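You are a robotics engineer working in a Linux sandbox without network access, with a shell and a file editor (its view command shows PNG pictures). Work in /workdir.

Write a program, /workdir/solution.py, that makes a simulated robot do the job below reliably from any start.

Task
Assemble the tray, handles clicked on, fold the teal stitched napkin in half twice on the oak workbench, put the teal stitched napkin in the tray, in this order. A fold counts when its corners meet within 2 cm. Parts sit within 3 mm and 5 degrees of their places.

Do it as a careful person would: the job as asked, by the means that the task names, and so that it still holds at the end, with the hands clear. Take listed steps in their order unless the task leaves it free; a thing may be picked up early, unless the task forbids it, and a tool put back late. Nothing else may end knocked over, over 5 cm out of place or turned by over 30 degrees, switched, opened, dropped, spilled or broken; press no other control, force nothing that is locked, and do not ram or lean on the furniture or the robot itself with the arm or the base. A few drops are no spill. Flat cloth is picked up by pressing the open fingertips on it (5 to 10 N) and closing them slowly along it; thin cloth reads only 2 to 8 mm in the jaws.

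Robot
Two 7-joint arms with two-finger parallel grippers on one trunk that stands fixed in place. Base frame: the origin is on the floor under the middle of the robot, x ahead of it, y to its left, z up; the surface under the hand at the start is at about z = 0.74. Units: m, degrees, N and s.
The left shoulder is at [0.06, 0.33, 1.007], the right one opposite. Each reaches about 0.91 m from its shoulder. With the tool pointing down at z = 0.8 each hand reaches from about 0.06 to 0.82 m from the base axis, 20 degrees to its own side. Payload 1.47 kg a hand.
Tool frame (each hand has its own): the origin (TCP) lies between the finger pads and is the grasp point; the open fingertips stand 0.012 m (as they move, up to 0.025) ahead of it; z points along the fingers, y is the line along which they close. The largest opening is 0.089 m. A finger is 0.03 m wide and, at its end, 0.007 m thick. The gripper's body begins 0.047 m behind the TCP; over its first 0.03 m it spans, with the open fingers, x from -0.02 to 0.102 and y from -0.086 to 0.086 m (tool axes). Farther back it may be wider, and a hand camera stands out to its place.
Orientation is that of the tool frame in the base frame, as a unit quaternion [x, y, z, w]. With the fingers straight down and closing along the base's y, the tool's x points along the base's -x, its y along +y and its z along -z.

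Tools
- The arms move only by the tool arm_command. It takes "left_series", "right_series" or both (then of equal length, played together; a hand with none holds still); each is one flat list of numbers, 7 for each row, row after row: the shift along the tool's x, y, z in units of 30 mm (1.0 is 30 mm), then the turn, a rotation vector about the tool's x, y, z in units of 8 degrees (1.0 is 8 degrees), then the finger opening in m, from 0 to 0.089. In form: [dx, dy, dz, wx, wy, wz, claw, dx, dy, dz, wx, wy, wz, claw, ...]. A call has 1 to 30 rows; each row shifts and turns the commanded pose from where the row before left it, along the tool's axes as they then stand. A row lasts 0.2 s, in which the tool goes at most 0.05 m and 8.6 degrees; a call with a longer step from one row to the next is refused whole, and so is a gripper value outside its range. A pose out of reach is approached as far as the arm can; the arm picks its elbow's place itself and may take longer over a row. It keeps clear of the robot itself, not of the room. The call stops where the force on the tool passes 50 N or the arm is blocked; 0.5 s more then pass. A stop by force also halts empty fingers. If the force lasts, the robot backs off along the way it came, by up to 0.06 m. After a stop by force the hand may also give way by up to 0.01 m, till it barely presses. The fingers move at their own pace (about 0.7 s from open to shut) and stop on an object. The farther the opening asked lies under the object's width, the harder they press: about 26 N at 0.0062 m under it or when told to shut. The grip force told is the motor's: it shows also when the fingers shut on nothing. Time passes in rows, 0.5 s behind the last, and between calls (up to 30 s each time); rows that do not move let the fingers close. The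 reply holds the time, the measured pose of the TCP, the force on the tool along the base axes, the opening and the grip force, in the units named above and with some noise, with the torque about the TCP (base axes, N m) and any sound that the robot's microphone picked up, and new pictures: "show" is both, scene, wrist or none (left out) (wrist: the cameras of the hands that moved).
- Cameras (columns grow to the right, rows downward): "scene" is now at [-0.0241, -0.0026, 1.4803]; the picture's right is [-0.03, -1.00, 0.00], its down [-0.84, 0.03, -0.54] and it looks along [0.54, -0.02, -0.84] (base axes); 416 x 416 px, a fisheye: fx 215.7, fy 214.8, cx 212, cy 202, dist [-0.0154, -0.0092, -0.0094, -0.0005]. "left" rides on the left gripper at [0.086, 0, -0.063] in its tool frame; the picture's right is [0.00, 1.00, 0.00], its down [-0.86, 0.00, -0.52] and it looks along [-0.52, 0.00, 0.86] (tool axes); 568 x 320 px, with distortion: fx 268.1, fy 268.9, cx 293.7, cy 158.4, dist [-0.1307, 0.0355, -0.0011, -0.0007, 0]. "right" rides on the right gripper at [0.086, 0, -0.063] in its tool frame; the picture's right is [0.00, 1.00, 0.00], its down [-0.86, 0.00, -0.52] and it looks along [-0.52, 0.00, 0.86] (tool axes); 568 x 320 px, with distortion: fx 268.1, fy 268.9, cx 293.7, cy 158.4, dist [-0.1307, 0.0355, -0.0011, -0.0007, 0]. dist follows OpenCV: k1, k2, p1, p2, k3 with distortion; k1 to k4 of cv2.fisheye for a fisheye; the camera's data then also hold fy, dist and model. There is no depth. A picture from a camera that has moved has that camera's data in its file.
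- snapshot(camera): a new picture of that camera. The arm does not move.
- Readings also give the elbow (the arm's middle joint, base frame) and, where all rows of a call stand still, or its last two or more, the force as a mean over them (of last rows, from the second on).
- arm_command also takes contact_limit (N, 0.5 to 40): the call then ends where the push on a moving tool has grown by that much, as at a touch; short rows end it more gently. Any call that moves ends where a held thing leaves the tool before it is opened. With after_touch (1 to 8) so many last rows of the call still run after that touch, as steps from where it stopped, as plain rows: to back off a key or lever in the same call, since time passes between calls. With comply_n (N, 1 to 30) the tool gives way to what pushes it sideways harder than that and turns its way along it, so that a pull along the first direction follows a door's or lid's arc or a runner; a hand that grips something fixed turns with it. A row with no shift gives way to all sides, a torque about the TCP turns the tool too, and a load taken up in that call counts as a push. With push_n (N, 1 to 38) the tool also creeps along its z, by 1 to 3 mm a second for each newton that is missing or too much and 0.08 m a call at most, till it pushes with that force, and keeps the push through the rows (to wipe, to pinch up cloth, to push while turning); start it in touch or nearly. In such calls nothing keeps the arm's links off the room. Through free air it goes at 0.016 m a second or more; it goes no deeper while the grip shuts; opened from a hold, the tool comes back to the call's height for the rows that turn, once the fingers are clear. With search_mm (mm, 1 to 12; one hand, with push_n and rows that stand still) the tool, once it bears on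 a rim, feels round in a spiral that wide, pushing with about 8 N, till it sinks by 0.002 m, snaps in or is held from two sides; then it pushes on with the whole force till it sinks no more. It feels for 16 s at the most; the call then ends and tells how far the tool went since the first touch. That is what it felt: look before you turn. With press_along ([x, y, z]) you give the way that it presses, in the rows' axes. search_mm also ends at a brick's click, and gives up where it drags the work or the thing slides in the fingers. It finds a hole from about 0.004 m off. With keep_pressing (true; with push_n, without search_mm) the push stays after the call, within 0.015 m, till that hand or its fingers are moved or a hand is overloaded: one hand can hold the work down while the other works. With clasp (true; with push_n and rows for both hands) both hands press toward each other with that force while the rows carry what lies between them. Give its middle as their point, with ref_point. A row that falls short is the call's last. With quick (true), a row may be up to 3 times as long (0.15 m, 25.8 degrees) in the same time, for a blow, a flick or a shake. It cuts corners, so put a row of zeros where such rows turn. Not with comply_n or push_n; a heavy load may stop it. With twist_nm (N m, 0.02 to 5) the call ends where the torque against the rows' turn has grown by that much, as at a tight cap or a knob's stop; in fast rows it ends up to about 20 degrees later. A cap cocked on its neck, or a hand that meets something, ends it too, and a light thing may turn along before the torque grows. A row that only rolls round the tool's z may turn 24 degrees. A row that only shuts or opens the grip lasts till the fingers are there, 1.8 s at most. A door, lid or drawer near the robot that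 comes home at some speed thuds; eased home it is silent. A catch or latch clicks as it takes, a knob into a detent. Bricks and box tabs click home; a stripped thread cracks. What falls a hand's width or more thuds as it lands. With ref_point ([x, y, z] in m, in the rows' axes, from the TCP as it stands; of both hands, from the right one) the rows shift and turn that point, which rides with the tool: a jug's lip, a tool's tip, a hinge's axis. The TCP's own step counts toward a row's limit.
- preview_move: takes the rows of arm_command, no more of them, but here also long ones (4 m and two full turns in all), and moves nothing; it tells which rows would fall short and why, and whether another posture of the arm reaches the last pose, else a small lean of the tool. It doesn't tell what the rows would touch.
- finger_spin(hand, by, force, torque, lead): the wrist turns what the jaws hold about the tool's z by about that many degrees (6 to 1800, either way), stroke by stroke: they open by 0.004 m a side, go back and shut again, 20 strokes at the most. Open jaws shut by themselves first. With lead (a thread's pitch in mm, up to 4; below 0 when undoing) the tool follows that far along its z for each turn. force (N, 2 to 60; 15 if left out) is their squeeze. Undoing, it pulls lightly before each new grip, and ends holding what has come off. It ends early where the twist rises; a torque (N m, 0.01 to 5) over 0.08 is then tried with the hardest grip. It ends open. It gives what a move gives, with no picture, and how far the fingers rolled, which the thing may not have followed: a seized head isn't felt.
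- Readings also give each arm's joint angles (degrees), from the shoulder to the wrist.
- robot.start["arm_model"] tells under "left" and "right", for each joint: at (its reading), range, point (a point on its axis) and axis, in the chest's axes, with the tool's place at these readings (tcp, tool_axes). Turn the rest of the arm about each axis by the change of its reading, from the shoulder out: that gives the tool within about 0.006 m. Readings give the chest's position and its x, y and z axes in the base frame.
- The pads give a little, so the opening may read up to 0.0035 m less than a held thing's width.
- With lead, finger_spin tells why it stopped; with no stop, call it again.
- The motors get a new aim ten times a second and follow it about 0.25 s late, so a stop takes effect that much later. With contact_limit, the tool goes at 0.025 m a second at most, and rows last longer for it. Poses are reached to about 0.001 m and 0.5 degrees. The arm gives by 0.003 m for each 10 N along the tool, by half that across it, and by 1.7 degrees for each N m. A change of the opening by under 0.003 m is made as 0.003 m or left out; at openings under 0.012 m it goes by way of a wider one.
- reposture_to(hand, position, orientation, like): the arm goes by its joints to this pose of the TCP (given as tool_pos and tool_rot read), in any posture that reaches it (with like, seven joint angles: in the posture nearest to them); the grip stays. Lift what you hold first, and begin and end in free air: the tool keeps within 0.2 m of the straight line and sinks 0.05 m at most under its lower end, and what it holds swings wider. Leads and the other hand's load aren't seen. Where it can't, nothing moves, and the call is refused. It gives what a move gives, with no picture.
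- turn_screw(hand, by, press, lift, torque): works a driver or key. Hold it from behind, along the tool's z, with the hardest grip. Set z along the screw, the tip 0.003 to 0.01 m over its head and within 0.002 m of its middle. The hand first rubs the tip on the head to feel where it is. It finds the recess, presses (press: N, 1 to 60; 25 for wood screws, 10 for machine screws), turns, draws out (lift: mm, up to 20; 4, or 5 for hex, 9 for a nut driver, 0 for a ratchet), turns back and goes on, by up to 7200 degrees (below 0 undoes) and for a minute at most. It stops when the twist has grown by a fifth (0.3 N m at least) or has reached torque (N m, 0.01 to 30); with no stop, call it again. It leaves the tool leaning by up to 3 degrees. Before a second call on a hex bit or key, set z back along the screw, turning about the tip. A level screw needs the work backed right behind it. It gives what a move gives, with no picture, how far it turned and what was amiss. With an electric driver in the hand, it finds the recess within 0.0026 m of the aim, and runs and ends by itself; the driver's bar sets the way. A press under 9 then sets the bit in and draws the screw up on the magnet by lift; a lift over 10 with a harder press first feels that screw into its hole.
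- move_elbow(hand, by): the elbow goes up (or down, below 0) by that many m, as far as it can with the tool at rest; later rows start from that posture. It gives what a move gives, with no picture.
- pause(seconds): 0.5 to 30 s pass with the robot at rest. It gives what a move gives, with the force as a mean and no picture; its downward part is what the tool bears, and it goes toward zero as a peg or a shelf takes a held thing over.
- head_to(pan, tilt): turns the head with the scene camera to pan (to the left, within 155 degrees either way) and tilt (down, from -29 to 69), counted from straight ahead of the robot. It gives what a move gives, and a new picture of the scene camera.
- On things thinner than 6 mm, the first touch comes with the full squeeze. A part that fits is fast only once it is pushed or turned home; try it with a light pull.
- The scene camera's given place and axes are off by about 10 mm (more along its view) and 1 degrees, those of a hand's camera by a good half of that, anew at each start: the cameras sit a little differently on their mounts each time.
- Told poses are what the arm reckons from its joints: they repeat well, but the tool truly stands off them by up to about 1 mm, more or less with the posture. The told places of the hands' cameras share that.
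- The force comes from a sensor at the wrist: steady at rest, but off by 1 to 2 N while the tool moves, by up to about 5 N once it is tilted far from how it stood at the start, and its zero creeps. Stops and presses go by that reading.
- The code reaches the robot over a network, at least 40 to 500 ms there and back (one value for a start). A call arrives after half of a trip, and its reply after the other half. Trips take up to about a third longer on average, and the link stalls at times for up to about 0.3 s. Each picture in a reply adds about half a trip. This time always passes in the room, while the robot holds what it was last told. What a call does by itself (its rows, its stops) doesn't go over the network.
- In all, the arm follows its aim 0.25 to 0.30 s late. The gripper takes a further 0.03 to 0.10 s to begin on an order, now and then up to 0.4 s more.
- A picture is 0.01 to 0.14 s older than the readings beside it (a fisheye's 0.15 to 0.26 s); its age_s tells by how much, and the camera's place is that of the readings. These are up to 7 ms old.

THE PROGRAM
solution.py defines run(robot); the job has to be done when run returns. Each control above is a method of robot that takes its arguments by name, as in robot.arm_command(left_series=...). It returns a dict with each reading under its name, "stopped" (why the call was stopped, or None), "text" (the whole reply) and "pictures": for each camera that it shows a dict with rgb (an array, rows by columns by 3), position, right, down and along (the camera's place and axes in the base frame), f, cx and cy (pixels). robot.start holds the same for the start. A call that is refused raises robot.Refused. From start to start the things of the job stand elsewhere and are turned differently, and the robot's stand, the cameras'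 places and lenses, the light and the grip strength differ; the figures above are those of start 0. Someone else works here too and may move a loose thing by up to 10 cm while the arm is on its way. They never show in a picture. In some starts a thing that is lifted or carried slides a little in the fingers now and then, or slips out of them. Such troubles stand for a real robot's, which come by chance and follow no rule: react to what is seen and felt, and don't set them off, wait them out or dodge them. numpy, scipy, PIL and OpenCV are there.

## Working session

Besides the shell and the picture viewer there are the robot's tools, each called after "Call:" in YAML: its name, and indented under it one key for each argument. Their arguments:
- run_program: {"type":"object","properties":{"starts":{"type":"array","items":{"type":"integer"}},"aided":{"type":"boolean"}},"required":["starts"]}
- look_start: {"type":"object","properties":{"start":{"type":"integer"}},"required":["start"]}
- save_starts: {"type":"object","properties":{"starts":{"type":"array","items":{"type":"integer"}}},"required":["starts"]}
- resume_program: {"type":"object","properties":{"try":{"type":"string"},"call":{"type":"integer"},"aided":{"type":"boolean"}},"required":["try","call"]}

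Start 0 reads:
clock: 0.0
left_tool_pos: [0.4882, 0.217, 0.9947]
left_tool_rot: [-0.001, 1.0, 0.0, 0.001]
left_force: [0.0, 0.0, 0.0]
left_ft_torque: [0.0, 0.0, 0.0]
left_grip_width: 0.0887
left_finger_force: 0.1
left_joint angles: [96.3, -24.8, -71.4, 118.0, -24.8, 71.9, -145.2]
left_elbow: [0.121, 0.4321, 1.28]
right_tool_pos: [0.5721, -0.3074, 1.0094]
right_tool_rot: [-0.001, 1.0, -0.001, 0.002]
right_force: [0.0, 0.0, 0.0]
right_ft_torque: [0.0, 0.0, 0.0]
right_grip_width: 0.0887
right_finger_force: 0.0
right_joint angles: [113.4, -40.3, -87.9, 99.3, -40.7, 84.1, -149.0]
right_elbow: [0.1831, -0.482, 1.2323]
chest position: [-0.0002, -0.0001, 1.0071]
chest axes: [[1.0, 0.0004, 0.0], [-0.0004, 1.0, 0.0], [0.0, 0.0, 1.0]]
head pan, tilt: [-1.9, 57.1]
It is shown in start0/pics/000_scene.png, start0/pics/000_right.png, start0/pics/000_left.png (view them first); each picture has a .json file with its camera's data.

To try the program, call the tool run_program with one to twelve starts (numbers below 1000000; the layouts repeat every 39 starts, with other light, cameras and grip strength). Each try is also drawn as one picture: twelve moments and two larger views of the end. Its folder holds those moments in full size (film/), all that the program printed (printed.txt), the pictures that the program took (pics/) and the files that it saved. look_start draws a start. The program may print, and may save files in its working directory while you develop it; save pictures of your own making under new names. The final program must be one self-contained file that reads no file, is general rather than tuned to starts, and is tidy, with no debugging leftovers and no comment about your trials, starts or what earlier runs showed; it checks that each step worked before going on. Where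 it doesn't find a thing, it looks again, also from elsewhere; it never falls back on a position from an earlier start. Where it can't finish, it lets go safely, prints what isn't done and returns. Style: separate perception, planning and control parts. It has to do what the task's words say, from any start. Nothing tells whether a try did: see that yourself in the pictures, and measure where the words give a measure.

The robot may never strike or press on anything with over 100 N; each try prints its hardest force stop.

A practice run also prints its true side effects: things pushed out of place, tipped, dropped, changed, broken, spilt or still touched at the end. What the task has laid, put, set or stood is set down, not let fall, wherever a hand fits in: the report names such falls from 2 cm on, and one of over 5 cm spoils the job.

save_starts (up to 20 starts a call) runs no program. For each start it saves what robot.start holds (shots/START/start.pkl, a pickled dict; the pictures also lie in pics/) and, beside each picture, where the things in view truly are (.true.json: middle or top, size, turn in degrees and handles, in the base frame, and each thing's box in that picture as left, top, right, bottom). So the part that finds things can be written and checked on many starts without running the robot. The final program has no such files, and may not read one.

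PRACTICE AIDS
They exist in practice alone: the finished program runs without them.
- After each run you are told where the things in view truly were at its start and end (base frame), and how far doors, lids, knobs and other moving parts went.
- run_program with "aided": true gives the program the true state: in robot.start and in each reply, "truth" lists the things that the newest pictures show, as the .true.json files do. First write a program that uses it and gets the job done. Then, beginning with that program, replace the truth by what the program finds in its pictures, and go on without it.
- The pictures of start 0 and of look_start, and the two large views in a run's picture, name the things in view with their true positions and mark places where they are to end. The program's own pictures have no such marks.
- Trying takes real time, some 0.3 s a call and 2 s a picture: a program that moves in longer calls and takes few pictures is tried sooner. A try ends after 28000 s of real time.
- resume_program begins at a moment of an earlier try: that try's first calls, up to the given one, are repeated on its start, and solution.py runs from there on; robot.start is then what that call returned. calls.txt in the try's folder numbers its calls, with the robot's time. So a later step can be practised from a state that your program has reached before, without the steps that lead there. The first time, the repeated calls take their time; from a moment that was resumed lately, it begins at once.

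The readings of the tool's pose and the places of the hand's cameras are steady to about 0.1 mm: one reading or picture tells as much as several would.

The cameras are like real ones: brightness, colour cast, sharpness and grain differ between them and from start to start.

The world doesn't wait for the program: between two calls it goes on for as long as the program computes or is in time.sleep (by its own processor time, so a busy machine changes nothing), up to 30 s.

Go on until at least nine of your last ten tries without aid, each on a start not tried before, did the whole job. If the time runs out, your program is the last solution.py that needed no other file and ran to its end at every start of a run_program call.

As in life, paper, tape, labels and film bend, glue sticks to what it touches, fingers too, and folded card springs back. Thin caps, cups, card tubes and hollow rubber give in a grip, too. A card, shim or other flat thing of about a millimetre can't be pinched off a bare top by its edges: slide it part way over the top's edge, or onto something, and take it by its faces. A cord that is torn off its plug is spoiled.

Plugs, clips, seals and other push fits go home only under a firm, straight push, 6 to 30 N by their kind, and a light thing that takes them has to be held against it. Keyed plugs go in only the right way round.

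```bash
cd /workdir && ls -laR . | head -50 && cat start0/pics/*.json; nproc; free -g; python3 -c "import cv2, scipy, numpy; print(cv2.__version__, scipy.__version__, numpy.__version__)"; pip list 2>/dev/null
```

```text
.:
total 16
drwxr-xr-x  4 agent agent 4096 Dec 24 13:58 .
drwxr-xr-x 22 root  root  4096 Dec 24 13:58 ..
drwxr-xr-x  2 agent agent 4096 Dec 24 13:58 pics
drwxr-xr-x  3 agent agent 4096 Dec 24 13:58 start0

./pics:
total 8
drwxr-xr-x 2 agent agent 4096 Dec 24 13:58 .
drwxr-xr-x 4 agent agent 4096 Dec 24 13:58 ..

./start0:
total 12
drwxr-xr-x 3 agent agent 4096 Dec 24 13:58 .
drwxr-xr-x 4 agent agent 4096 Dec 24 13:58 ..
drwxr-xr-x 2 agent agent 4096 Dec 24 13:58 pics

./start0/pics:
total 704
drwxr-xr-x 2 agent agent   4096 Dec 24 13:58 .
drwxr-xr-x 3 agent agent   4096 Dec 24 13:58 ..
-rw-r--r-- 1 agent agent    273 Jan  1  1970 000_left.json
-rw-r--r-- 1 agent agent 212851 Jan  1  1970 000_left.png
-rw-r--r-- 1 agent agent    277 Jan  1  1970 000_right.json
-rw-r--r-- 1 agent agent 244966 Jan  1  1970 000_right.png
-rw-r--r-- 1 agent agent    280 Jan  1  1970 000_scene.json
-rw-r--r-- 1 agent agent 240616 Jan  1  1970 000_scene.png
{"position": [0.4019, 0.2167, 1.0578], "right": [-0.0016, 1.0, 0.0003], "down": [0.8551, 0.0012, 0.5184], "along": [0.5184, 0.001, -0.8551], "f": 268.1, "cx": 293.7, "cy": 158.4, "fy": 268.9, "dist": [-0.1307, 0.0355, -0.0011, -0.0007, 0], "model": "radial", "age_s": 0.04}{"position": [0.4858, -0.3068, 1.0715], "right": [-0.0019, 1.0, -0.0011], "down": [0.8543, 0.0022, 0.5198], "along": [0.5198, 0.0001, -0.8543], "f": 268.1, "cx": 293.7, "cy": 158.4, "fy": 268.9, "dist": [-0.1307, 0.0355, -0.0011, -0.0007, 0], "model": "radial", "age_s": 0.044}{"position": [-0.0241, -0.0026, 1.4803], "right": [-0.0325, -0.9995, 0.0], "down":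 [-0.8394, 0.0273, -0.5428], "along": [0.5425, -0.0176, -0.8399], "f": 215.7, "cx": 212.0, "cy": 202.0, "fy": 214.8, "dist": [-0.0154, -0.0092, -0.0094, -0.0005], "model": "fisheye", "age_s": 0.182}2
               total        used        free      shared  buff/cache   available
Mem:               3           0           3           0           0           3
Swap:              0           0           0
4.12.0 1.16.1 2.3.5
```

View /workdir/start0/pics/000_scene.png

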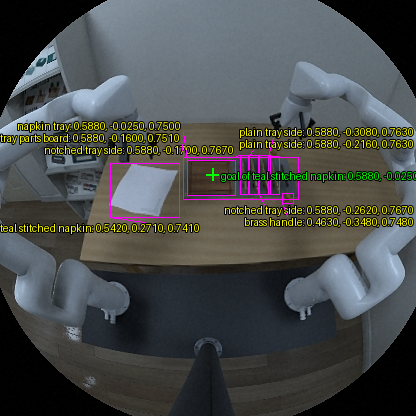

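View /workdir/start0/pics/000_right.png

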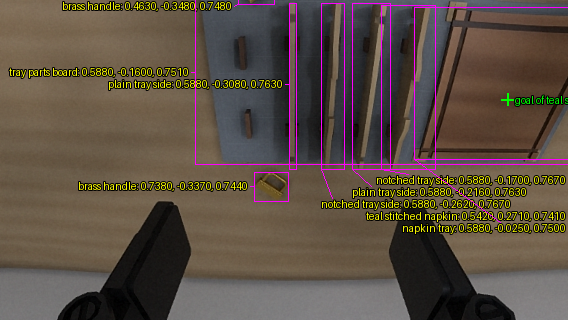

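View /workdir/start0/pics/000_left.png

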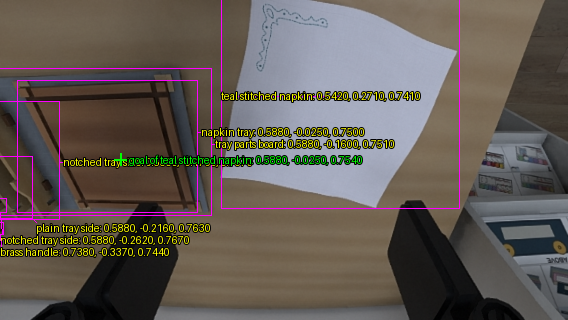

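Call:
save_starts:
  starts: [0,1,2,3,4,5,6,7,8,9,10,11,12,13,14,15,16,17,18,19]

```text
shots/0: start.pkl, pics/000_scene.true.json, pics/000_right.true.json, pics/000_left.true.json
shots/1: start.pkl, pics/000_scene.true.json, pics/000_right.true.json, pics/000_left.true.json
shots/2: start.pkl, pics/000_scene.true.json, pics/000_right.true.json, pics/000_left.true.json
shots/3: start.pkl, pics/000_scene.true.json, pics/000_right.true.json, pics/000_left.true.json
shots/4: start.pkl, pics/000_scene.true.json, pics/000_right.true.json, pics/000_left.true.json
shots/5: start.pkl, pics/000_scene.true.json, pics/000_right.true.json, pics/000_left.true.json
shots/6: start.pkl, pics/000_scene.true.json, pics/000_right.true.json, pics/000_left.true.json
shots/7: start.pkl, pics/000_scene.true.json, pics/000_right.true.json, pics/000_left.true.json
shots/8: start.pkl, pics/000_scene.true.json, pics/000_right.true.json, pics/000_left.true.json
shots/9: start.pkl, pics/000_scene.true.json, pics/000_right.true.json, pics/000_left.true.json
shots/10: start.pkl, pics/000_scene.true.json, pics/000_right.true.json, pics/000_left.true.json
shots/11: start.pkl, pics/000_scene.true.json, pics/000_right.true.json, pics/000_left.true.json
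shots/12: start.pkl, pics/000_scene.true.json, pics/000_right.true.json, pics/000_left.true.json
shots/13: start.pkl, pics/000_scene.true.json, pics/000_right.true.json, pics/000_left.true.json
shots/14: start.pkl, pics/000_scene.true.json, pics/000_right.true.json, pics/000_left.true.json
shots/15: start.pkl, pics/000_scene.true.json, pics/000_right.true.json, pics/000_left.true.json
shots/16: start.pkl, pics/000_scene.true.json, pics/000_right.true.json, pics/000_left.true.json
shots/17: start.pkl, pics/000_scene.true.json, pics/000_right.true.json, pics/000_left.true.json
shots/18: start.pkl, pics/000_scene.true.json, pics/000_right.true.json, pics/000_left.true.json
shots/19: start.pkl, pics/000_scene.true.json, pics/000_right.true.json, pics/000_left.true.json
```

Call:
look_start:
  start: 1

```text
clock: 0.0
left_tool_pos: [0.4224, 0.1897, 1.0689]
left_tool_rot: [0.0, 1.0, 0.0, 0.0]
left_force: [0.0, 0.0, 0.0]
left_ft_torque: [0.0, 0.0, 0.0]
left_grip_width: 0.0887
left_finger_force: 0.0
left_joint angles: [38.5, -18.2, -14.6, 118.0, -4.6, 79.7, -154.5]
left_elbow: [0.0341, 0.3669, 1.3008]
right_tool_pos: [0.4488, -0.6697, 1.031]
right_tool_rot: [0.0, 1.0, 0.001, 0.001]
right_force: [0.0, 0.0, 0.0]
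right_ft_torque: [0.0, 0.0, 0.0]
right_grip_width: 0.0887
right_finger_force: 0.1
right_joint angles: [-13.5, 8.3, -29.9, 97.6, 4.4, 75.2, 135.7]
right_elbow: [0.1389, -0.376, 1.29]
chest position: [0.0002, 0.0001, 1.007]
chest axes: [[1.0, 0.0, 0.0], [0.0, 1.0, 0.0], [0.0, 0.0, 1.0]]
head pan, tilt: [-0.9, 57.0]
pictures: runs/002_start1/pics/000_scene.png, runs/002_start1/pics/000_right.png, runs/002_start1/pics/000_left.png
```

```bash
cd /workdir && ls -R shots/0 runs; python3 - <<'E'
import pickle,json
s=pickle.load(open('shots/0/start.pkl','rb'))
for k,v in s.items():
    if k=='pictures':
        for c,p in v.items(): print(c,{a:(b if a!='rgb' else b.shape) for a,b in p.items()})
    else: print(k,':',v)
E
for f in shots/0/pics/*.true.json; do echo $f; cat $f; echo; done
```

```text
runs:
002_start1

runs/002_start1:
pics

runs/002_start1/pics:
000_left.json
000_left.png
000_right.json
000_right.png
000_scene.json
000_scene.png

shots/0:
pics
start.pkl

shots/0/pics:
000_left.json
000_left.png
000_left.true.json
000_right.json
000_right.png
000_right.true.json
000_scene.json
000_scene.png
000_scene.true.json
stopped : None
text : clock: 0.0
left_tool_pos: [0.4882, 0.217, 0.9947]
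left_tool_rot: [-0.001, 1.0, 0.0, 0.001]
left_force: [0.0, 0.0, 0.0]
left_ft_torque: [0.0, 0.0, 0.0]
left_grip_width: 0.0887
left_finger_force: 0.1
left_joint angles: [96.3, -24.8, -71.4, 118.0, -24.8, 71.9, -145.2]
left_elbow: [0.121, 0.4321, 1.28]
right_tool_pos: [0.5721, -0.3074, 1.0094]
right_tool_rot: [-0.001, 1.0, -0.001, 0.002]
right_force: [0.0, 0.0, 0.0]
right_ft_torque: [0.0, 0.0, 0.0]
right_grip_width: 0.0887
right_finger_force: 0.0
right_joint angles: [113.4, -40.3, -87.9, 99.3, -40.7, 84.1, -149.0]
right_elbow: [0.1831, -0.482, 1.2323]
chest position: [-0.0002, -0.0001, 1.0071]
chest axes: [[1.0, 0.0004, 0.0], [-0.0004, 1.0, 0.0], [0.0, 0.0, 1.0]]
head pan, tilt: [-1.9, 57.1]
clock : 0.0
left_tool_pos : [0.4882, 0.217, 0.9947]
left_tool_rot : [-0.001, 1.0, 0.0, 0.001]
left_force : [0.0, 0.0, 0.0]
left_ft_torque : [0.0, 0.0, 0.0]
left_grip_width : 0.0887
left_finger_force : 0.1
left_joint angles : [96.3, -24.8, -71.4, 118.0, -24.8, 71.9, -145.2]
left_elbow : [0.121, 0.4321, 1.28]
right_tool_pos : [0.5721, -0.3074, 1.0094]
right_tool_rot : [-0.001, 1.0, -0.001, 0.002]
right_force : [0.0, 0.0, 0.0]
right_ft_torque : [0.0, 0.0, 0.0]
right_grip_width : 0.0887
right_finger_force : 0.0
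right_joint angles : [113.4, -40.3, -87.9, 99.3, -40.7, 84.1, -149.0]
right_elbow : [0.1831, -0.482, 1.2323]
chest position : [-0.0002, -0.0001, 1.0071]
chest axes : [[1.0, 0.0004, 0.0], [-0.0004, 1.0, 0.0], [0.0, 0.0, 1.0]]
head pan, tilt : [-1.9, 57.1]
scene {'position': array([-0.0241, -0.0026,  1.4803]), 'right': array([-0.0325, -0.9995,  0.    ]), 'down': array([-0.8394,  0.0273, -0.5428]), 'along': array([ 0.5425, -0.0176, -0.8399]), 'f': 215.7, 'cx': 212.0, 'cy': 202.0, 'fy': 214.8, 'dist': array([-0.0154, -0.0092, -0.0094, -0.0005]), 'model': 'fisheye', 'age_s': 0.182, 'rgb': (416, 416, 3)}
right {'position': array([ 0.4858, -0.3068,  1.0715]), 'right': array([-0.0019,  1.    , -0.0011]), 'down': array([0.8543, 0.0022, 0.5198]), 'along': array([ 5.198e-01,  1.000e-04, -8.543e-01]), 'f': 268.1, 'cx': 293.7, 'cy': 158.4, 'fy': 268.9, 'dist': array([-0.1307,  0.0355, -0.0011, -0.0007,  0.    ]), 'model': 'radial', 'age_s': 0.044, 'rgb': (320, 568, 3)}
left {'position': array([0.4019, 0.2167, 1.0578]), 'right': array([-1.6e-03,  1.0e+00,  3.0e-04]), 'down': array([0.8551, 0.0012, 0.5184]), 'along': array([ 0.5184,  0.001 , -0.8551]), 'f': 268.1, 'cx': 293.7, 'cy': 158.4, 'fy': 268.9, 'dist': array([-0.1307,  0.0355, -0.0011, -0.0007,  0.    ]), 'model': 'radial', 'age_s': 0.04, 'rgb': (320, 568, 3)}
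arm_model : {'left': {'at': [96.31, -24.79, -71.4, 118.02, -24.75, 71.92, -145.2], 'range': [[-175.0, 175.0], [-116.0, 118.0], [-175.0, 175.0], [-3.0, 181.0], [-175.0, 175.0], [-95.0, 178.0], [-175.0, 175.0]], 'point': [[0.06, 0.33, 0.0], [0.06, 0.33, 0.0], [0.0735, 0.4521, 0.266], [0.1213, 0.4315, 0.273], [0.4254, 0.2602, 0.2344], [0.4254, 0.2602, 0.2344], [0.4881, 0.2169, 0.1375]], 'axis': [[0.0, 0.0, -1.0], [0.9939, -0.1099, 0.0], [-0.0461, -0.4167, -0.9079], [0.4116, 0.8202, -0.3973], [-0.7819, 0.5418, 0.3084], [0.5698, 0.8218, 0.001], [-0.0022, 0.0003, 1.0]], 'slides': [False, False, False, False, False, False, False], 'tcp': [0.4884, 0.2168, -0.0123], 'tool_axes': [[-1.0, -0.0012, -0.0022], [-0.0012, 1.0, -0.0003], [0.0022, -0.0003, -1.0]]}, 'right': {'at': [113.39, -40.35, -87.9, 99.31, -40.74, 84.15, -149.03], 'range': [[-175.0, 175.0], [-116.0, 118.0], [-175.0, 175.0], [-3.0, 181.0], [-175.0, 175.0], [-95.0, 178.0], [-175.0, 175.0]], 'point': [[0.06, -0.33, 0.0], [0.06, -0.33, 0.0], [0.1353, -0.5041, 0.2233], [0.1829, -0.4819, 0.2246], [0.5059, -0.3464, 0.2489], [0.5059, -0.3464, 0.2489], [0.5714, -0.3073, 0.1521]], 'axis': [[0.0, 0.0, 1.0], [-0.9178, -0.397, 0.0], [0.2571, -0.5942, 0.7621], [-0.3361, 0.6844, 0.647], [0.8526, 0.513, -0.0998], [-0.5158, 0.8567, -0.0032], [0.0035, -0.0016, -1.0]], 'slides': [False, False, False, False, False, False, False], 'tcp': [0.5719, -0.3076, 0.0023], 'tool_axes': [[-1.0, -0.0015, -0.0035], [-0.0015, 1.0, -0.0016], [0.0035, -0.0016, -1.0]]}}
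shots/0/pics/000_left.true.json
{"time_s": 0.0, "things": [{"name": "notched tray side", "centre": [0.588, -0.17, 0.767], "size": [0.196, 0.006, 0.042], "yaw": 0.0, "tilt": 0, "foot_top_z": [0.746, 0.788], "box": [-1, 101, 59, 219]}, {"name": "plain tray side", "centre": [0.588, -0.216, 0.763], "size": [0.196, 0.006, 0.034], "yaw": 0.0, "tilt": 0, "foot_top_z": [0.746, 0.78], "box": [-2, 156, 32, 218]}, {"name": "notched tray side", "centre": [0.588, -0.262, 0.767], "size": [0.196, 0.006, 0.042], "yaw": 0.0, "tilt": 0, "foot_top_z": [0.746, 0.788], "box": [-1, 198, 6, 212]}, {"name": "plain tray side", "centre": [0.588, -0.308, 0.763], "size": [0.196, 0.006, 0.034], "yaw": 0.0, "tilt": 0, "foot_top_z": [0.746, 0.78]}, {"name": "brass handle", "centre": [0.738, -0.337, 0.744], "size": [0.044, 0.01, 0.036], "yaw": -130.0, "tilt": 97, "foot_top_z": [0.738, 0.751], "box": [-1, 222, 3, 234]}, {"name": "brass handle", "centre": [0.463, -0.348, 0.748], "size": [0.044, 0.01, 0.036], "yaw": -152.0, "tilt": 101, "foot_top_z": [0.736, 0.76]}, {"name": "teal stitched napkin", "centre": [0.542, 0.271, 0.741], "corners": [[0.395, 0.182, 0.743], [0.634, 0.118, 0.741], [0.694, 0.354, 0.742], [0.456, 0.418, 0.741]], "top_z": 0.743, "own_corners": [[0.634, 0.118, 0.741], [0.694, 0.354, 0.742], [0.456, 0.418, 0.741], [0.395, 0.182, 0.743]], "lies_open": 1.0, "box": [221, -12, 459, 208]}, {"name": "oak workbench", "top": [0.598, -0.34, 0.74], "size": [1.69, 0.79], "yaw": -90.0}, {"name": "tray", "top": [0.588, -0.025, 0.754], "size": [0.16, 0.16], "yaw": -90.0}, {"name": "tray parts board", "centre": [0.588, -0.16, 0.751], "size": [0.5, 0.22, 0.022], "yaw": -90.0, "tilt": 0, "foot_top_z": [0.74, 0.762], "box": [-1, 68, 211, 215]}, {"name": "napkin tray", "centre": [0.588, -0.025, 0.75], "size":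 [0.196, 0.196, 0.008], "yaw": -90.0, "tilt": 0, "foot_top_z": [0.746, 0.754], "box": [17, 80, 197, 212]}]}
shots/0/pics/000_right.true.json
{"time_s": 0.0, "things": [{"name": "notched tray side", "centre": [0.588, -0.17, 0.767], "size": [0.196, 0.006, 0.042], "yaw": 0.0, "tilt": 0, "foot_top_z": [0.746, 0.788], "box": [381, 5, 435, 169]}, {"name": "plain tray side", "centre": [0.588, -0.216, 0.763], "size": [0.196, 0.006, 0.034], "yaw": 0.0, "tilt": 0, "foot_top_z": [0.746, 0.78], "box": [352, 3, 390, 169]}, {"name": "notched tray side", "centre": [0.588, -0.262, 0.767], "size": [0.196, 0.006, 0.042], "yaw": 0.0, "tilt": 0, "foot_top_z": [0.746, 0.788], "box": [321, 3, 344, 169]}, {"name": "plain tray side", "centre": [0.588, -0.308, 0.763], "size": [0.196, 0.006, 0.034], "yaw": 0.0, "tilt": 0, "foot_top_z": [0.746, 0.78], "box": [289, 3, 296, 169]}, {"name": "brass handle", "centre": [0.738, -0.337, 0.744], "size": [0.044, 0.01, 0.036], "yaw": -130.0, "tilt": 97, "foot_top_z": [0.738, 0.751], "box": [254, 172, 288, 201]}, {"name": "brass handle", "centre": [0.463, -0.348, 0.748], "size": [0.044, 0.01, 0.036], "yaw": -152.0, "tilt": 101, "foot_top_z": [0.736, 0.76], "box": [238, -19, 274, 4]}, {"name": "teal stitched napkin", "centre": [0.542, 0.271, 0.741], "corners": [[0.395, 0.182, 0.743], [0.634, 0.118, 0.741], [0.694, 0.354, 0.742], [0.456, 0.418, 0.741]], "top_z": 0.743, "own_corners": [[0.634, 0.118, 0.741], [0.694, 0.354, 0.742], [0.456, 0.418, 0.741], [0.395, 0.182, 0.743]], "lies_open": 1.0, "box": [570, 108, 587, 126]}, {"name": "oak workbench", "top": [0.598, -0.34, 0.74], "size": [1.69, 0.79], "yaw": -90.0}, {"name": "tray", "top": [0.588, -0.025, 0.754], "size": [0.16, 0.16], "yaw": -90.0}, {"name": "tray parts board", "centre": [0.588, -0.16, 0.751], "size":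 [0.5, 0.22, 0.022], "yaw": -90.0, "tilt": 0, "foot_top_z": [0.74, 0.762], "box": [195, -8, 587, 164]}, {"name": "napkin tray", "centre": [0.588, -0.025, 0.75], "size": [0.196, 0.196, 0.008], "yaw": -90.0, "tilt": 0, "foot_top_z": [0.746, 0.754], "box": [414, 7, 587, 159]}]}
shots/0/pics/000_scene.true.json
{"time_s": 0.0, "things": [{"name": "notched tray side", "centre": [0.588, -0.17, 0.767], "size": [0.196, 0.006, 0.042], "yaw": 0.0, "tilt": 0, "foot_top_z": [0.746, 0.788], "box": [240, 155, 248, 194]}, {"name": "plain tray side", "centre": [0.588, -0.216, 0.763], "size": [0.196, 0.006, 0.034], "yaw": 0.0, "tilt": 0, "foot_top_z": [0.746, 0.78], "box": [249, 155, 258, 194]}, {"name": "notched tray side", "centre": [0.588, -0.262, 0.767], "size": [0.196, 0.006, 0.042], "yaw": 0.0, "tilt": 0, "foot_top_z": [0.746, 0.788], "box": [259, 155, 270, 194]}, {"name": "plain tray side", "centre": [0.588, -0.308, 0.763], "size": [0.196, 0.006, 0.034], "yaw": 0.0, "tilt": 0, "foot_top_z": [0.746, 0.78], "box": [268, 156, 279, 194]}, {"name": "brass handle", "centre": [0.738, -0.337, 0.744], "size": [0.044, 0.01, 0.036], "yaw": -130.0, "tilt": 97, "foot_top_z": [0.738, 0.751]}, {"name": "brass handle", "centre": [0.463, -0.348, 0.748], "size": [0.044, 0.01, 0.036], "yaw": -152.0, "tilt": 101, "foot_top_z": [0.736, 0.76], "box": [282, 193, 293, 203]}, {"name": "teal stitched napkin", "centre": [0.542, 0.271, 0.741], "corners": [[0.395, 0.182, 0.743], [0.634, 0.118, 0.741], [0.694, 0.354, 0.742], [0.456, 0.418, 0.741]], "top_z": 0.743, "own_corners": [[0.634, 0.118, 0.741], [0.694, 0.354, 0.742], [0.456, 0.418, 0.741], [0.395, 0.182, 0.743]], "lies_open": 1.0, "box": [110, 163, 179, 217]}, {"name": "oak workbench", "top": [0.598, -0.34, 0.74], "size": [1.69, 0.79], "yaw": -90.0}, {"name":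 "tray", "top": [0.588, -0.025, 0.754], "size": [0.16, 0.16], "yaw": -90.0}, {"name": "tray parts board", "centre": [0.588, -0.16, 0.751], "size": [0.5, 0.22, 0.022], "yaw": -90.0, "tilt": 0, "foot_top_z": [0.74, 0.762], "box": [183, 157, 298, 199]}, {"name": "napkin tray", "centre": [0.588, -0.025, 0.75], "size": [0.196, 0.196, 0.008], "yaw": -90.0, "tilt": 0, "foot_top_z": [0.746, 0.754], "box": [187, 160, 235, 195]}]}
```

Call:
save_starts:
  starts: [20,21,22,23,24,25,26,27,28,29,30,31,32,33,34,35,36,37,38]

```text
shots/20: start.pkl, pics/000_scene.true.json, pics/000_right.true.json, pics/000_left.true.json
shots/21: start.pkl, pics/000_scene.true.json, pics/000_right.true.json, pics/000_left.true.json
shots/22: start.pkl, pics/000_scene.true.json, pics/000_right.true.json, pics/000_left.true.json
shots/23: start.pkl, pics/000_scene.true.json, pics/000_right.true.json, pics/000_left.true.json
shots/24: start.pkl, pics/000_scene.true.json, pics/000_right.true.json, pics/000_left.true.json
shots/25: start.pkl, pics/000_scene.true.json, pics/000_right.true.json, pics/000_left.true.json
shots/26: start.pkl, pics/000_scene.true.json, pics/000_right.true.json, pics/000_left.true.json
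shots/27: start.pkl, pics/000_scene.true.json, pics/000_right.true.json, pics/000_left.true.json
shots/28: start.pkl, pics/000_scene.true.json, pics/000_right.true.json, pics/000_left.true.json
shots/29: start.pkl, pics/000_scene.true.json, pics/000_right.true.json, pics/000_left.true.json
shots/30: start.pkl, pics/000_scene.true.json, pics/000_right.true.json, pics/000_left.true.json
shots/31: start.pkl, pics/000_scene.true.json, pics/000_right.true.json, pics/000_left.true.json
shots/32: start.pkl, pics/000_scene.true.json, pics/000_right.true.json, pics/000_left.true.json
shots/33: start.pkl, pics/000_scene.true.json, pics/000_right.true.json, pics/000_left.true.json
shots/34: start.pkl, pics/000_scene.true.json, pics/000_right.true.json, pics/000_left.true.json
shots/35: start.pkl, pics/000_scene.true.json, pics/000_right.true.json, pics/000_left.true.json
shots/36: start.pkl, pics/000_scene.true.json, pics/000_right.true.json, pics/000_left.true.json
shots/37: start.pkl, pics/000_scene.true.json, pics/000_right.true.json, pics/000_left.true.json
shots/38: start.pkl, pics/000_scene.true.json, pics/000_right.true.json, pics/000_left.true.json
```

```bash
cd /workdir && mkdir -p dev && cat > dev/summ.py <<'E'
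import pickle,json,glob
import numpy as np, cv2
for i in range(39):
    s=pickle.load(open(f'shots/{i}/start.pkl','rb'))
    th={}
    for f in glob.glob(f'shots/{i}/pics/*.true.json'):
        for t in json.load(open(f))['things']:
            t.pop('box',None)
            th[json.dumps(t)]=t
    print('==',i,s['left_tool_pos'],s['right_tool_pos'],s['head pan, tilt'])
    for t in th.values():
        if 'corners' in t:
            c=np.array(t['own_corners']); print('  ',t['name'],t['centre'],np.round([np.linalg.norm(c[k]-c[k-1]) for k in range(4)],3), round(np.degrees(np.arctan2(*(c[1]-c[0])[[1,0]]))),t['top_z'])
        else: print('  ',t['name'],t.get('centre',t.get('top')),t.get('size'),t.get('yaw'),t.get('tilt'),t.get('foot_top_z'))
ims=[]
for i in range(39):
    s=pickle.load(open(f'shots/{i}/start.pkl','rb'))
    im=s['pictures']['scene']['rgb'][70:290,30:390,::-1].copy()
    cv2.putText(im,str(i),(5,20),0,0.7,(0,255,255),2)
    ims.append(im)
ims.append(ims[0]*0)
for k in range(2):
    cv2.imwrite(f'dev/m{k}.png',np.vstack([np.hstack(ims[k*20+r*4:k*20+r*4+4]) for r in range(5)]))
E
python3 dev/summ.py > dev/summ.txt; head -130 dev/summ.txt
```

```text
== 0 [0.4882, 0.217, 0.9947] [0.5721, -0.3074, 1.0094] [-1.9, 57.1]
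   notched tray side [0.588, -0.17, 0.767] [0.196, 0.006, 0.042] 0.0 0 [0.746, 0.788]
   plain tray side [0.588, -0.216, 0.763] [0.196, 0.006, 0.034] 0.0 0 [0.746, 0.78]
   notched tray side [0.588, -0.262, 0.767] [0.196, 0.006, 0.042] 0.0 0 [0.746, 0.788]
   plain tray side [0.588, -0.308, 0.763] [0.196, 0.006, 0.034] 0.0 0 [0.746, 0.78]
   brass handle [0.738, -0.337, 0.744] [0.044, 0.01, 0.036] -130.0 97 [0.738, 0.751]
   brass handle [0.463, -0.348, 0.748] [0.044, 0.01, 0.036] -152.0 101 [0.736, 0.76]
   teal stitched napkin [0.542, 0.271, 0.741] [0.247 0.244 0.246 0.244] 76 0.743
   oak workbench [0.598, -0.34, 0.74] [1.69, 0.79] -90.0 None None
   tray [0.588, -0.025, 0.754] [0.16, 0.16] -90.0 None None
   tray parts board [0.588, -0.16, 0.751] [0.5, 0.22, 0.022] -90.0 0 [0.74, 0.762]
   napkin tray [0.588, -0.025, 0.75] [0.196, 0.196, 0.008] -90.0 0 [0.746, 0.754]
== 1 [0.4224, 0.1897, 1.0689] [0.4488, -0.6697, 1.031] [-0.9, 57.0]
   notched tray side [0.588, -0.17, 0.767] [0.196, 0.006, 0.042] 0.0 0 [0.746, 0.788]
   plain tray side [0.588, -0.216, 0.763] [0.196, 0.006, 0.034] 0.0 0 [0.746, 0.78]
   notched tray side [0.588, -0.262, 0.767] [0.196, 0.006, 0.042] 0.0 0 [0.746, 0.788]
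   plain tray side [0.588, -0.308, 0.763] [0.196, 0.006, 0.034] 0.0 0 [0.746, 0.78]
   brass handle [0.636, -0.119, 0.758] [0.044, 0.01, 0.036] -125.0 97 [0.751, 0.765]
   brass handle [0.58, -0.384, 0.75] [0.044, 0.01, 0.036] 47.0 97 [0.744, 0.757]
   teal stitched napkin [0.62, 0.289, 0.741] [0.247 0.244 0.247 0.244] 71 0.743
   oak workbench [0.598, -0.34, 0.74] [1.69, 0.79] -90.0 None None
   tray [0.588, -0.025, 0.754] [0.16, 0.16] -90.0 None None
   napkin tray [0.588, -0.025, 0.75] [0.196, 0.196, 0.008] -90.0 0 [0.746, 0.754]
== 2 [0.3878, 0.0543, 1.0545] [0.3038, -0.6476, 0.9966] [2.4, 47.2]
   notched tray side [0.638, -0.27, 0.767] [0.196, 0.006, 0.042] 0.0 0 [0.746, 0.788]
   plain tray side [0.638, -0.316, 0.763] [0.196, 0.006, 0.034] 0.0 0 [0.746, 0.78]
   notched tray side [0.638, -0.362, 0.767] [0.196, 0.006, 0.042] 0.0 0 [0.746, 0.788]
   plain tray side [0.638, -0.408, 0.763] [0.196, 0.006, 0.034] 0.0 0 [0.746, 0.78]
   brass handle [0.73, -0.445, 0.75] [0.044, 0.01, 0.036] 35.0 97 [0.744, 0.757]
   brass handle [0.558, -0.462, 0.75] [0.044, 0.01, 0.036] 84.0 97 [0.744, 0.757]
   teal stitched napkin [0.661, 0.178, 0.741] [0.247 0.244 0.247 0.245] 112 0.743
   oak workbench [0.648, -0.44, 0.74] [1.69, 0.79] -90.0 None None
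   tray [0.638, -0.125, 0.754] [0.16, 0.16] -90.0 None None
   napkin tray [0.638, -0.125, 0.75] [0.196, 0.196, 0.008] -90.0 0 [0.746, 0.754]
== 3 [0.4507, 0.1059, 1.0213] [0.3212, -0.634, 1.0353] [3.9, 59.5]
   notched tray side [0.688, -0.22, 0.767] [0.196, 0.006, 0.042] 0.0 0 [0.746, 0.788]
   plain tray side [0.688, -0.266, 0.763] [0.196, 0.006, 0.034] 0.0 0 [0.746, 0.78]
   notched tray side [0.688, -0.312, 0.767] [0.196, 0.006, 0.042] 0.0 0 [0.746, 0.788]
   plain tray side [0.688, -0.358, 0.763] [0.196, 0.006, 0.034] 0.0 0 [0.746, 0.78]
   brass handle [0.72, -0.547, 0.744] [0.044, 0.01, 0.036] -5.0 97 [0.738, 0.751]
   teal stitched napkin [0.707, 0.209, 0.741] [0.247 0.244 0.247 0.244] 91 0.743
   oak workbench [0.698, -0.39, 0.74] [1.69, 0.79] -90.0 None None
   tray [0.688, -0.075, 0.754] [0.16, 0.16] -90.0 None None
   napkin tray [0.688, -0.075, 0.75] [0.196, 0.196, 0.008] -90.0 0 [0.746, 0.754]
== 4 [0.3732, 0.1193, 1.0876] [0.4587, -0.1866, 0.9858] [8.0, 59.3]
   notched tray side [0.588, -0.17, 0.767] [0.196, 0.006, 0.042] 0.0 0 [0.746, 0.788]
   plain tray side [0.588, -0.216, 0.763] [0.196, 0.006, 0.034] 0.0 0 [0.746, 0.78]
   notched tray side [0.588, -0.262, 0.767] [0.196, 0.006, 0.042] 0.0 0 [0.746, 0.788]
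   plain tray side [0.588, -0.308, 0.763] [0.196, 0.006, 0.034] 0.0 0 [0.746, 0.78]
   brass handle [0.62, -0.43, 0.747] [0.044, 0.01, 0.036] 50.0 101 [0.736, 0.758]
   brass handle [0.529, -0.4, 0.75] [0.044, 0.01, 0.036] -177.0 97 [0.744, 0.757]
   teal stitched napkin [0.567, 0.287, 0.741] [0.246 0.244 0.247 0.244] 112 0.743
   oak workbench [0.598, -0.34, 0.74] [1.69, 0.79] -90.0 None None
   tray [0.588, -0.025, 0.754] [0.16, 0.16] -90.0 None None
   tray parts board [0.588, -0.16, 0.751] [0.5, 0.22, 0.022] -90.0 0 [0.74, 0.762]
   napkin tray [0.588, -0.025, 0.75] [0.196, 0.196, 0.008] -90.0 0 [0.746, 0.754]
== 5 [0.4137, 0.207, 1.0837] [0.4836, -0.2272, 1.002] [17.1, 60.7]
   notched tray side [0.588, -0.17, 0.767] [0.196, 0.006, 0.042] 0.0 0 [0.746, 0.788]
   plain tray side [0.588, -0.216, 0.763] [0.196, 0.006, 0.034] 0.0 0 [0.746, 0.78]
   notched tray side [0.588, -0.262, 0.767] [0.196, 0.006, 0.042] 0.0 0 [0.746, 0.788]
   plain tray side [0.588, -0.308, 0.763] [0.196, 0.006, 0.034] 0.0 0 [0.746, 0.78]
   brass handle [0.693, -0.371, 0.75] [0.044, 0.01, 0.036] 72.0 98 [0.743, 0.758]
   brass handle [0.604, -0.414, 0.749] [0.044, 0.01, 0.036] 12.0 115 [0.737, 0.761]
   teal stitched napkin [0.557, 0.253, 0.741] [0.247 0.245 0.247 0.244] 105 0.743
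   oak workbench [0.598, -0.34, 0.74] [1.69, 0.79] -90.0 None None
   tray [0.588, -0.025, 0.754] [0.16, 0.16] -90.0 None None
   tray parts board [0.588, -0.16, 0.751] [0.5, 0.22, 0.022] -90.0 0 [0.74, 0.762]
   napkin tray [0.588, -0.025, 0.75] [0.196, 0.196, 0.008] -90.0 0 [0.746, 0.754]
== 6 [0.4173, 0.2011, 1.0422] [0.4258, -0.1807, 1.0759] [22.9, 52.8]
   notched tray side [0.588, -0.17, 0.767] [0.196, 0.006, 0.042] 0.0 0 [0.746, 0.788]
   plain tray side [0.588, -0.216, 0.763] [0.196, 0.006, 0.034] 0.0 0 [0.746, 0.78]
   notched tray side [0.588, -0.262, 0.767] [0.196, 0.006, 0.042] 0.0 0 [0.746, 0.788]
   plain tray side [0.588, -0.308, 0.763] [0.196, 0.006, 0.034] 0.0 0 [0.746, 0.78]
   brass handle [0.668, -0.368, 0.75] [0.044, 0.01, 0.036] -106.0 97 [0.744, 0.757]
   brass handle [0.539, -0.411, 0.749] [0.044, 0.01, 0.036] -173.0 79 [0.74, 0.757]
   teal stitched napkin [0.559, 0.245, 0.741] [0.247 0.244 0.247 0.244] 90 0.743
   oak workbench [0.598, -0.34, 0.74] [1.69, 0.79] -90.0 None None
   tray [0.588, -0.025, 0.754] [0.16, 0.16] -90.0 None None
   tray parts board [0.588, -0.16, 0.751] [0.5, 0.22, 0.022] -90.0 0 [0.74, 0.762]
   napkin tray [0.588, -0.025, 0.75] [0.196, 0.196, 0.008] -90.0 0 [0.746, 0.754]
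== 7 [0.4517, 0.2003, 1.0618] [0.419, -0.1963, 1.0346] [4.4, 58.1]
   notched tray side [0.588, -0.22, 0.767] [0.196, 0.006, 0.042] 0.0 0 [0.746, 0.788]
   plain tray side [0.588, -0.266, 0.763] [0.196, 0.006, 0.034] 0.0 0 [0.746, 0.78]
   notched tray side [0.588, -0.312, 0.767] [0.196, 0.006, 0.042] 0.0 0 [0.746, 0.788]
   plain tray side [0.588, -0.358, 0.763] [0.196, 0.006, 0.034] 0.0 0 [0.746, 0.78]
   brass handle [0.609, -0.177, 0.757] [0.044, 0.01, 0.036] -108.0 91 [0.746, 0.769]
   brass handle [0.479, -0.405, 0.75] [0.044, 0.01, 0.036] -11.0 97 [0.743, 0.757]
   teal stitched napkin [0.559, 0.209, 0.741] [0.246 0.245 0.247 0.245] 82 0.743
   oak workbench [0.598, -0.39, 0.74] [1.69, 0.79] -90.0 None None
   tray [0.588, -0.075, 0.754] [0.16, 0.16] -90.0 None None
   tray parts board [0.588, -0.21, 0.751] [0.5, 0.22, 0.022] -90.0 0 [0.74, 0.762]
   napkin tray [0.588, -0.075, 0.75] [0.196, 0.196, 0.008] -90.0 0 [0.746, 0.754]
== 8 [0.3753, 0.1098, 1.0849] [0.3295, -0.6264, 1.0557] [14.0, 46.2]
   notched tray side [0.688, -0.22, 0.767] [0.196, 0.006, 0.042] 0.0 0 [0.746, 0.788]
   plain tray side [0.688, -0.266, 0.763] [0.196, 0.006, 0.034] 0.0 0 [0.746, 0.78]
   notched tray side [0.688, -0.312, 0.767] [0.196, 0.006, 0.042] 0.0 0 [0.746, 0.788]
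   plain tray side [0.688, -0.358, 0.763] [0.196, 0.006, 0.034] 0.0 0 [0.746, 0.78]
   brass handle [0.747, -0.39, 0.75] [0.044, 0.01, 0.036] 167.0 97 [0.744, 0.757]
   brass handle [0.593, -0.392, 0.75] [0.044, 0.01, 0.036] -5.0 97 [0.744, 0.757]
   teal stitched napkin [0.663, 0.224, 0.741] [0.246 0.244 0.247 0.244] 105 0.743
   oak workbench [0.698, -0.39, 0.74] [1.69, 0.79] -90.0 None None
   tray [0.688, -0.075, 0.754] [0.16, 0.16] -90.0 None None
== 9 [0.4371, 0.1509, 0.9863] [0.4475, -0.6711, 1.0007] [30.4, 56.2]
   notched tray side [0.638, -0.17, 0.767] [0.196, 0.006, 0.042] 0.0 0 [0.746, 0.788]
   plain tray side [0.638, -0.216, 0.763] [0.196, 0.006, 0.034] 0.0 0 [0.746, 0.78]
   notched tray side [0.638, -0.262, 0.767] [0.196, 0.006, 0.042] 0.0 0 [0.746, 0.788]
   plain tray side [0.638, -0.308, 0.763] [0.196, 0.006, 0.034] 0.0 0 [0.746, 0.78]
   brass handle [0.679, -0.122, 0.758] [0.044, 0.01, 0.036] -66.0 97 [0.751, 0.765]
   brass handle [0.636, -0.13, 0.756] [0.044, 0.01, 0.036] -69.0 103 [0.741, 0.771]
   teal stitched napkin [0.619, 0.284, 0.741] [0.247 0.245 0.247 0.245] 109 0.743
   oak workbench [0.648, -0.34, 0.74] [1.69, 0.79] -90.0 None None
   tray [0.638, -0.025, 0.754] [0.16, 0.16] -90.0 None None
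   napkin tray [0.638, -0.025, 0.75] [0.196, 0.196, 0.008] -90.0 0 [0.746, 0.754]
   tray parts board [0.638, -0.16, 0.751] [0.5, 0.22, 0.022] -90.0 0 [0.74, 0.762]
== 10 [0.4585, 0.0645, 0.9842] [0.4795, -0.2706, 1.0182] [-17.0, 53.4]
   notched tray side [0.638, -0.27, 0.767] [0.196, 0.006, 0.042] 0.0 0 [0.746, 0.788]
   plain tray side [0.638, -0.316, 0.763] [0.196, 0.006, 0.034] 0.0 0 [0.746, 0.78]
   notched tray side [0.638, -0.362, 0.767] [0.196, 0.006, 0.042] 0.0 0 [0.746, 0.788]
   plain tray side [0.638, -0.408, 0.763] [0.196, 0.006, 0.034] 0.0 0 [0.746, 0.78]
   brass handle [0.738, -0.508, 0.75] [0.044, 0.01, 0.036] -98.0 97 [0.743, 0.757]
   brass handle [0.52, -0.516, 0.748] [0.044, 0.01, 0.036] 21.0 102 [0.736, 0.761]
   teal stitched napkin [0.68, 0.162, 0.741] [0.247 0.243 0.247 0.244] 106 0.743
   oak workbench [0.648, -0.44, 0.74] [1.69, 0.79] -90.0 None None
   tray [0.638, -0.125, 0.754] [0.16, 0.16] -90.0 None None
   tray parts board [0.638, -0.26, 0.751] [0.5, 0.22, 0.022] -90.0 0 [0.74, 0.762]
   napkin tray [0.638, -0.125, 0.75] [0.196, 0.196, 0.008] -90.0 0 [0.746, 0.754]
== 11 [0.4328, 0.1647, 1.0468] [0.4539, -0.6637, 0.9948] [6.5, 44.2]
   notched tray side [0.638, -0.12, 0.767] [0.196, 0.006, 0.042] 0.0 0 [0.746, 0.788]
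   plain tray side [0.638, -0.166, 0.763] [0.196, 0.006, 0.034] 0.0 0 [0.746, 0.78]
   notched tray side [0.638, -0.212, 0.767] [0.196, 0.006, 0.042] 0.0 0 [0.746, 0.788]
```

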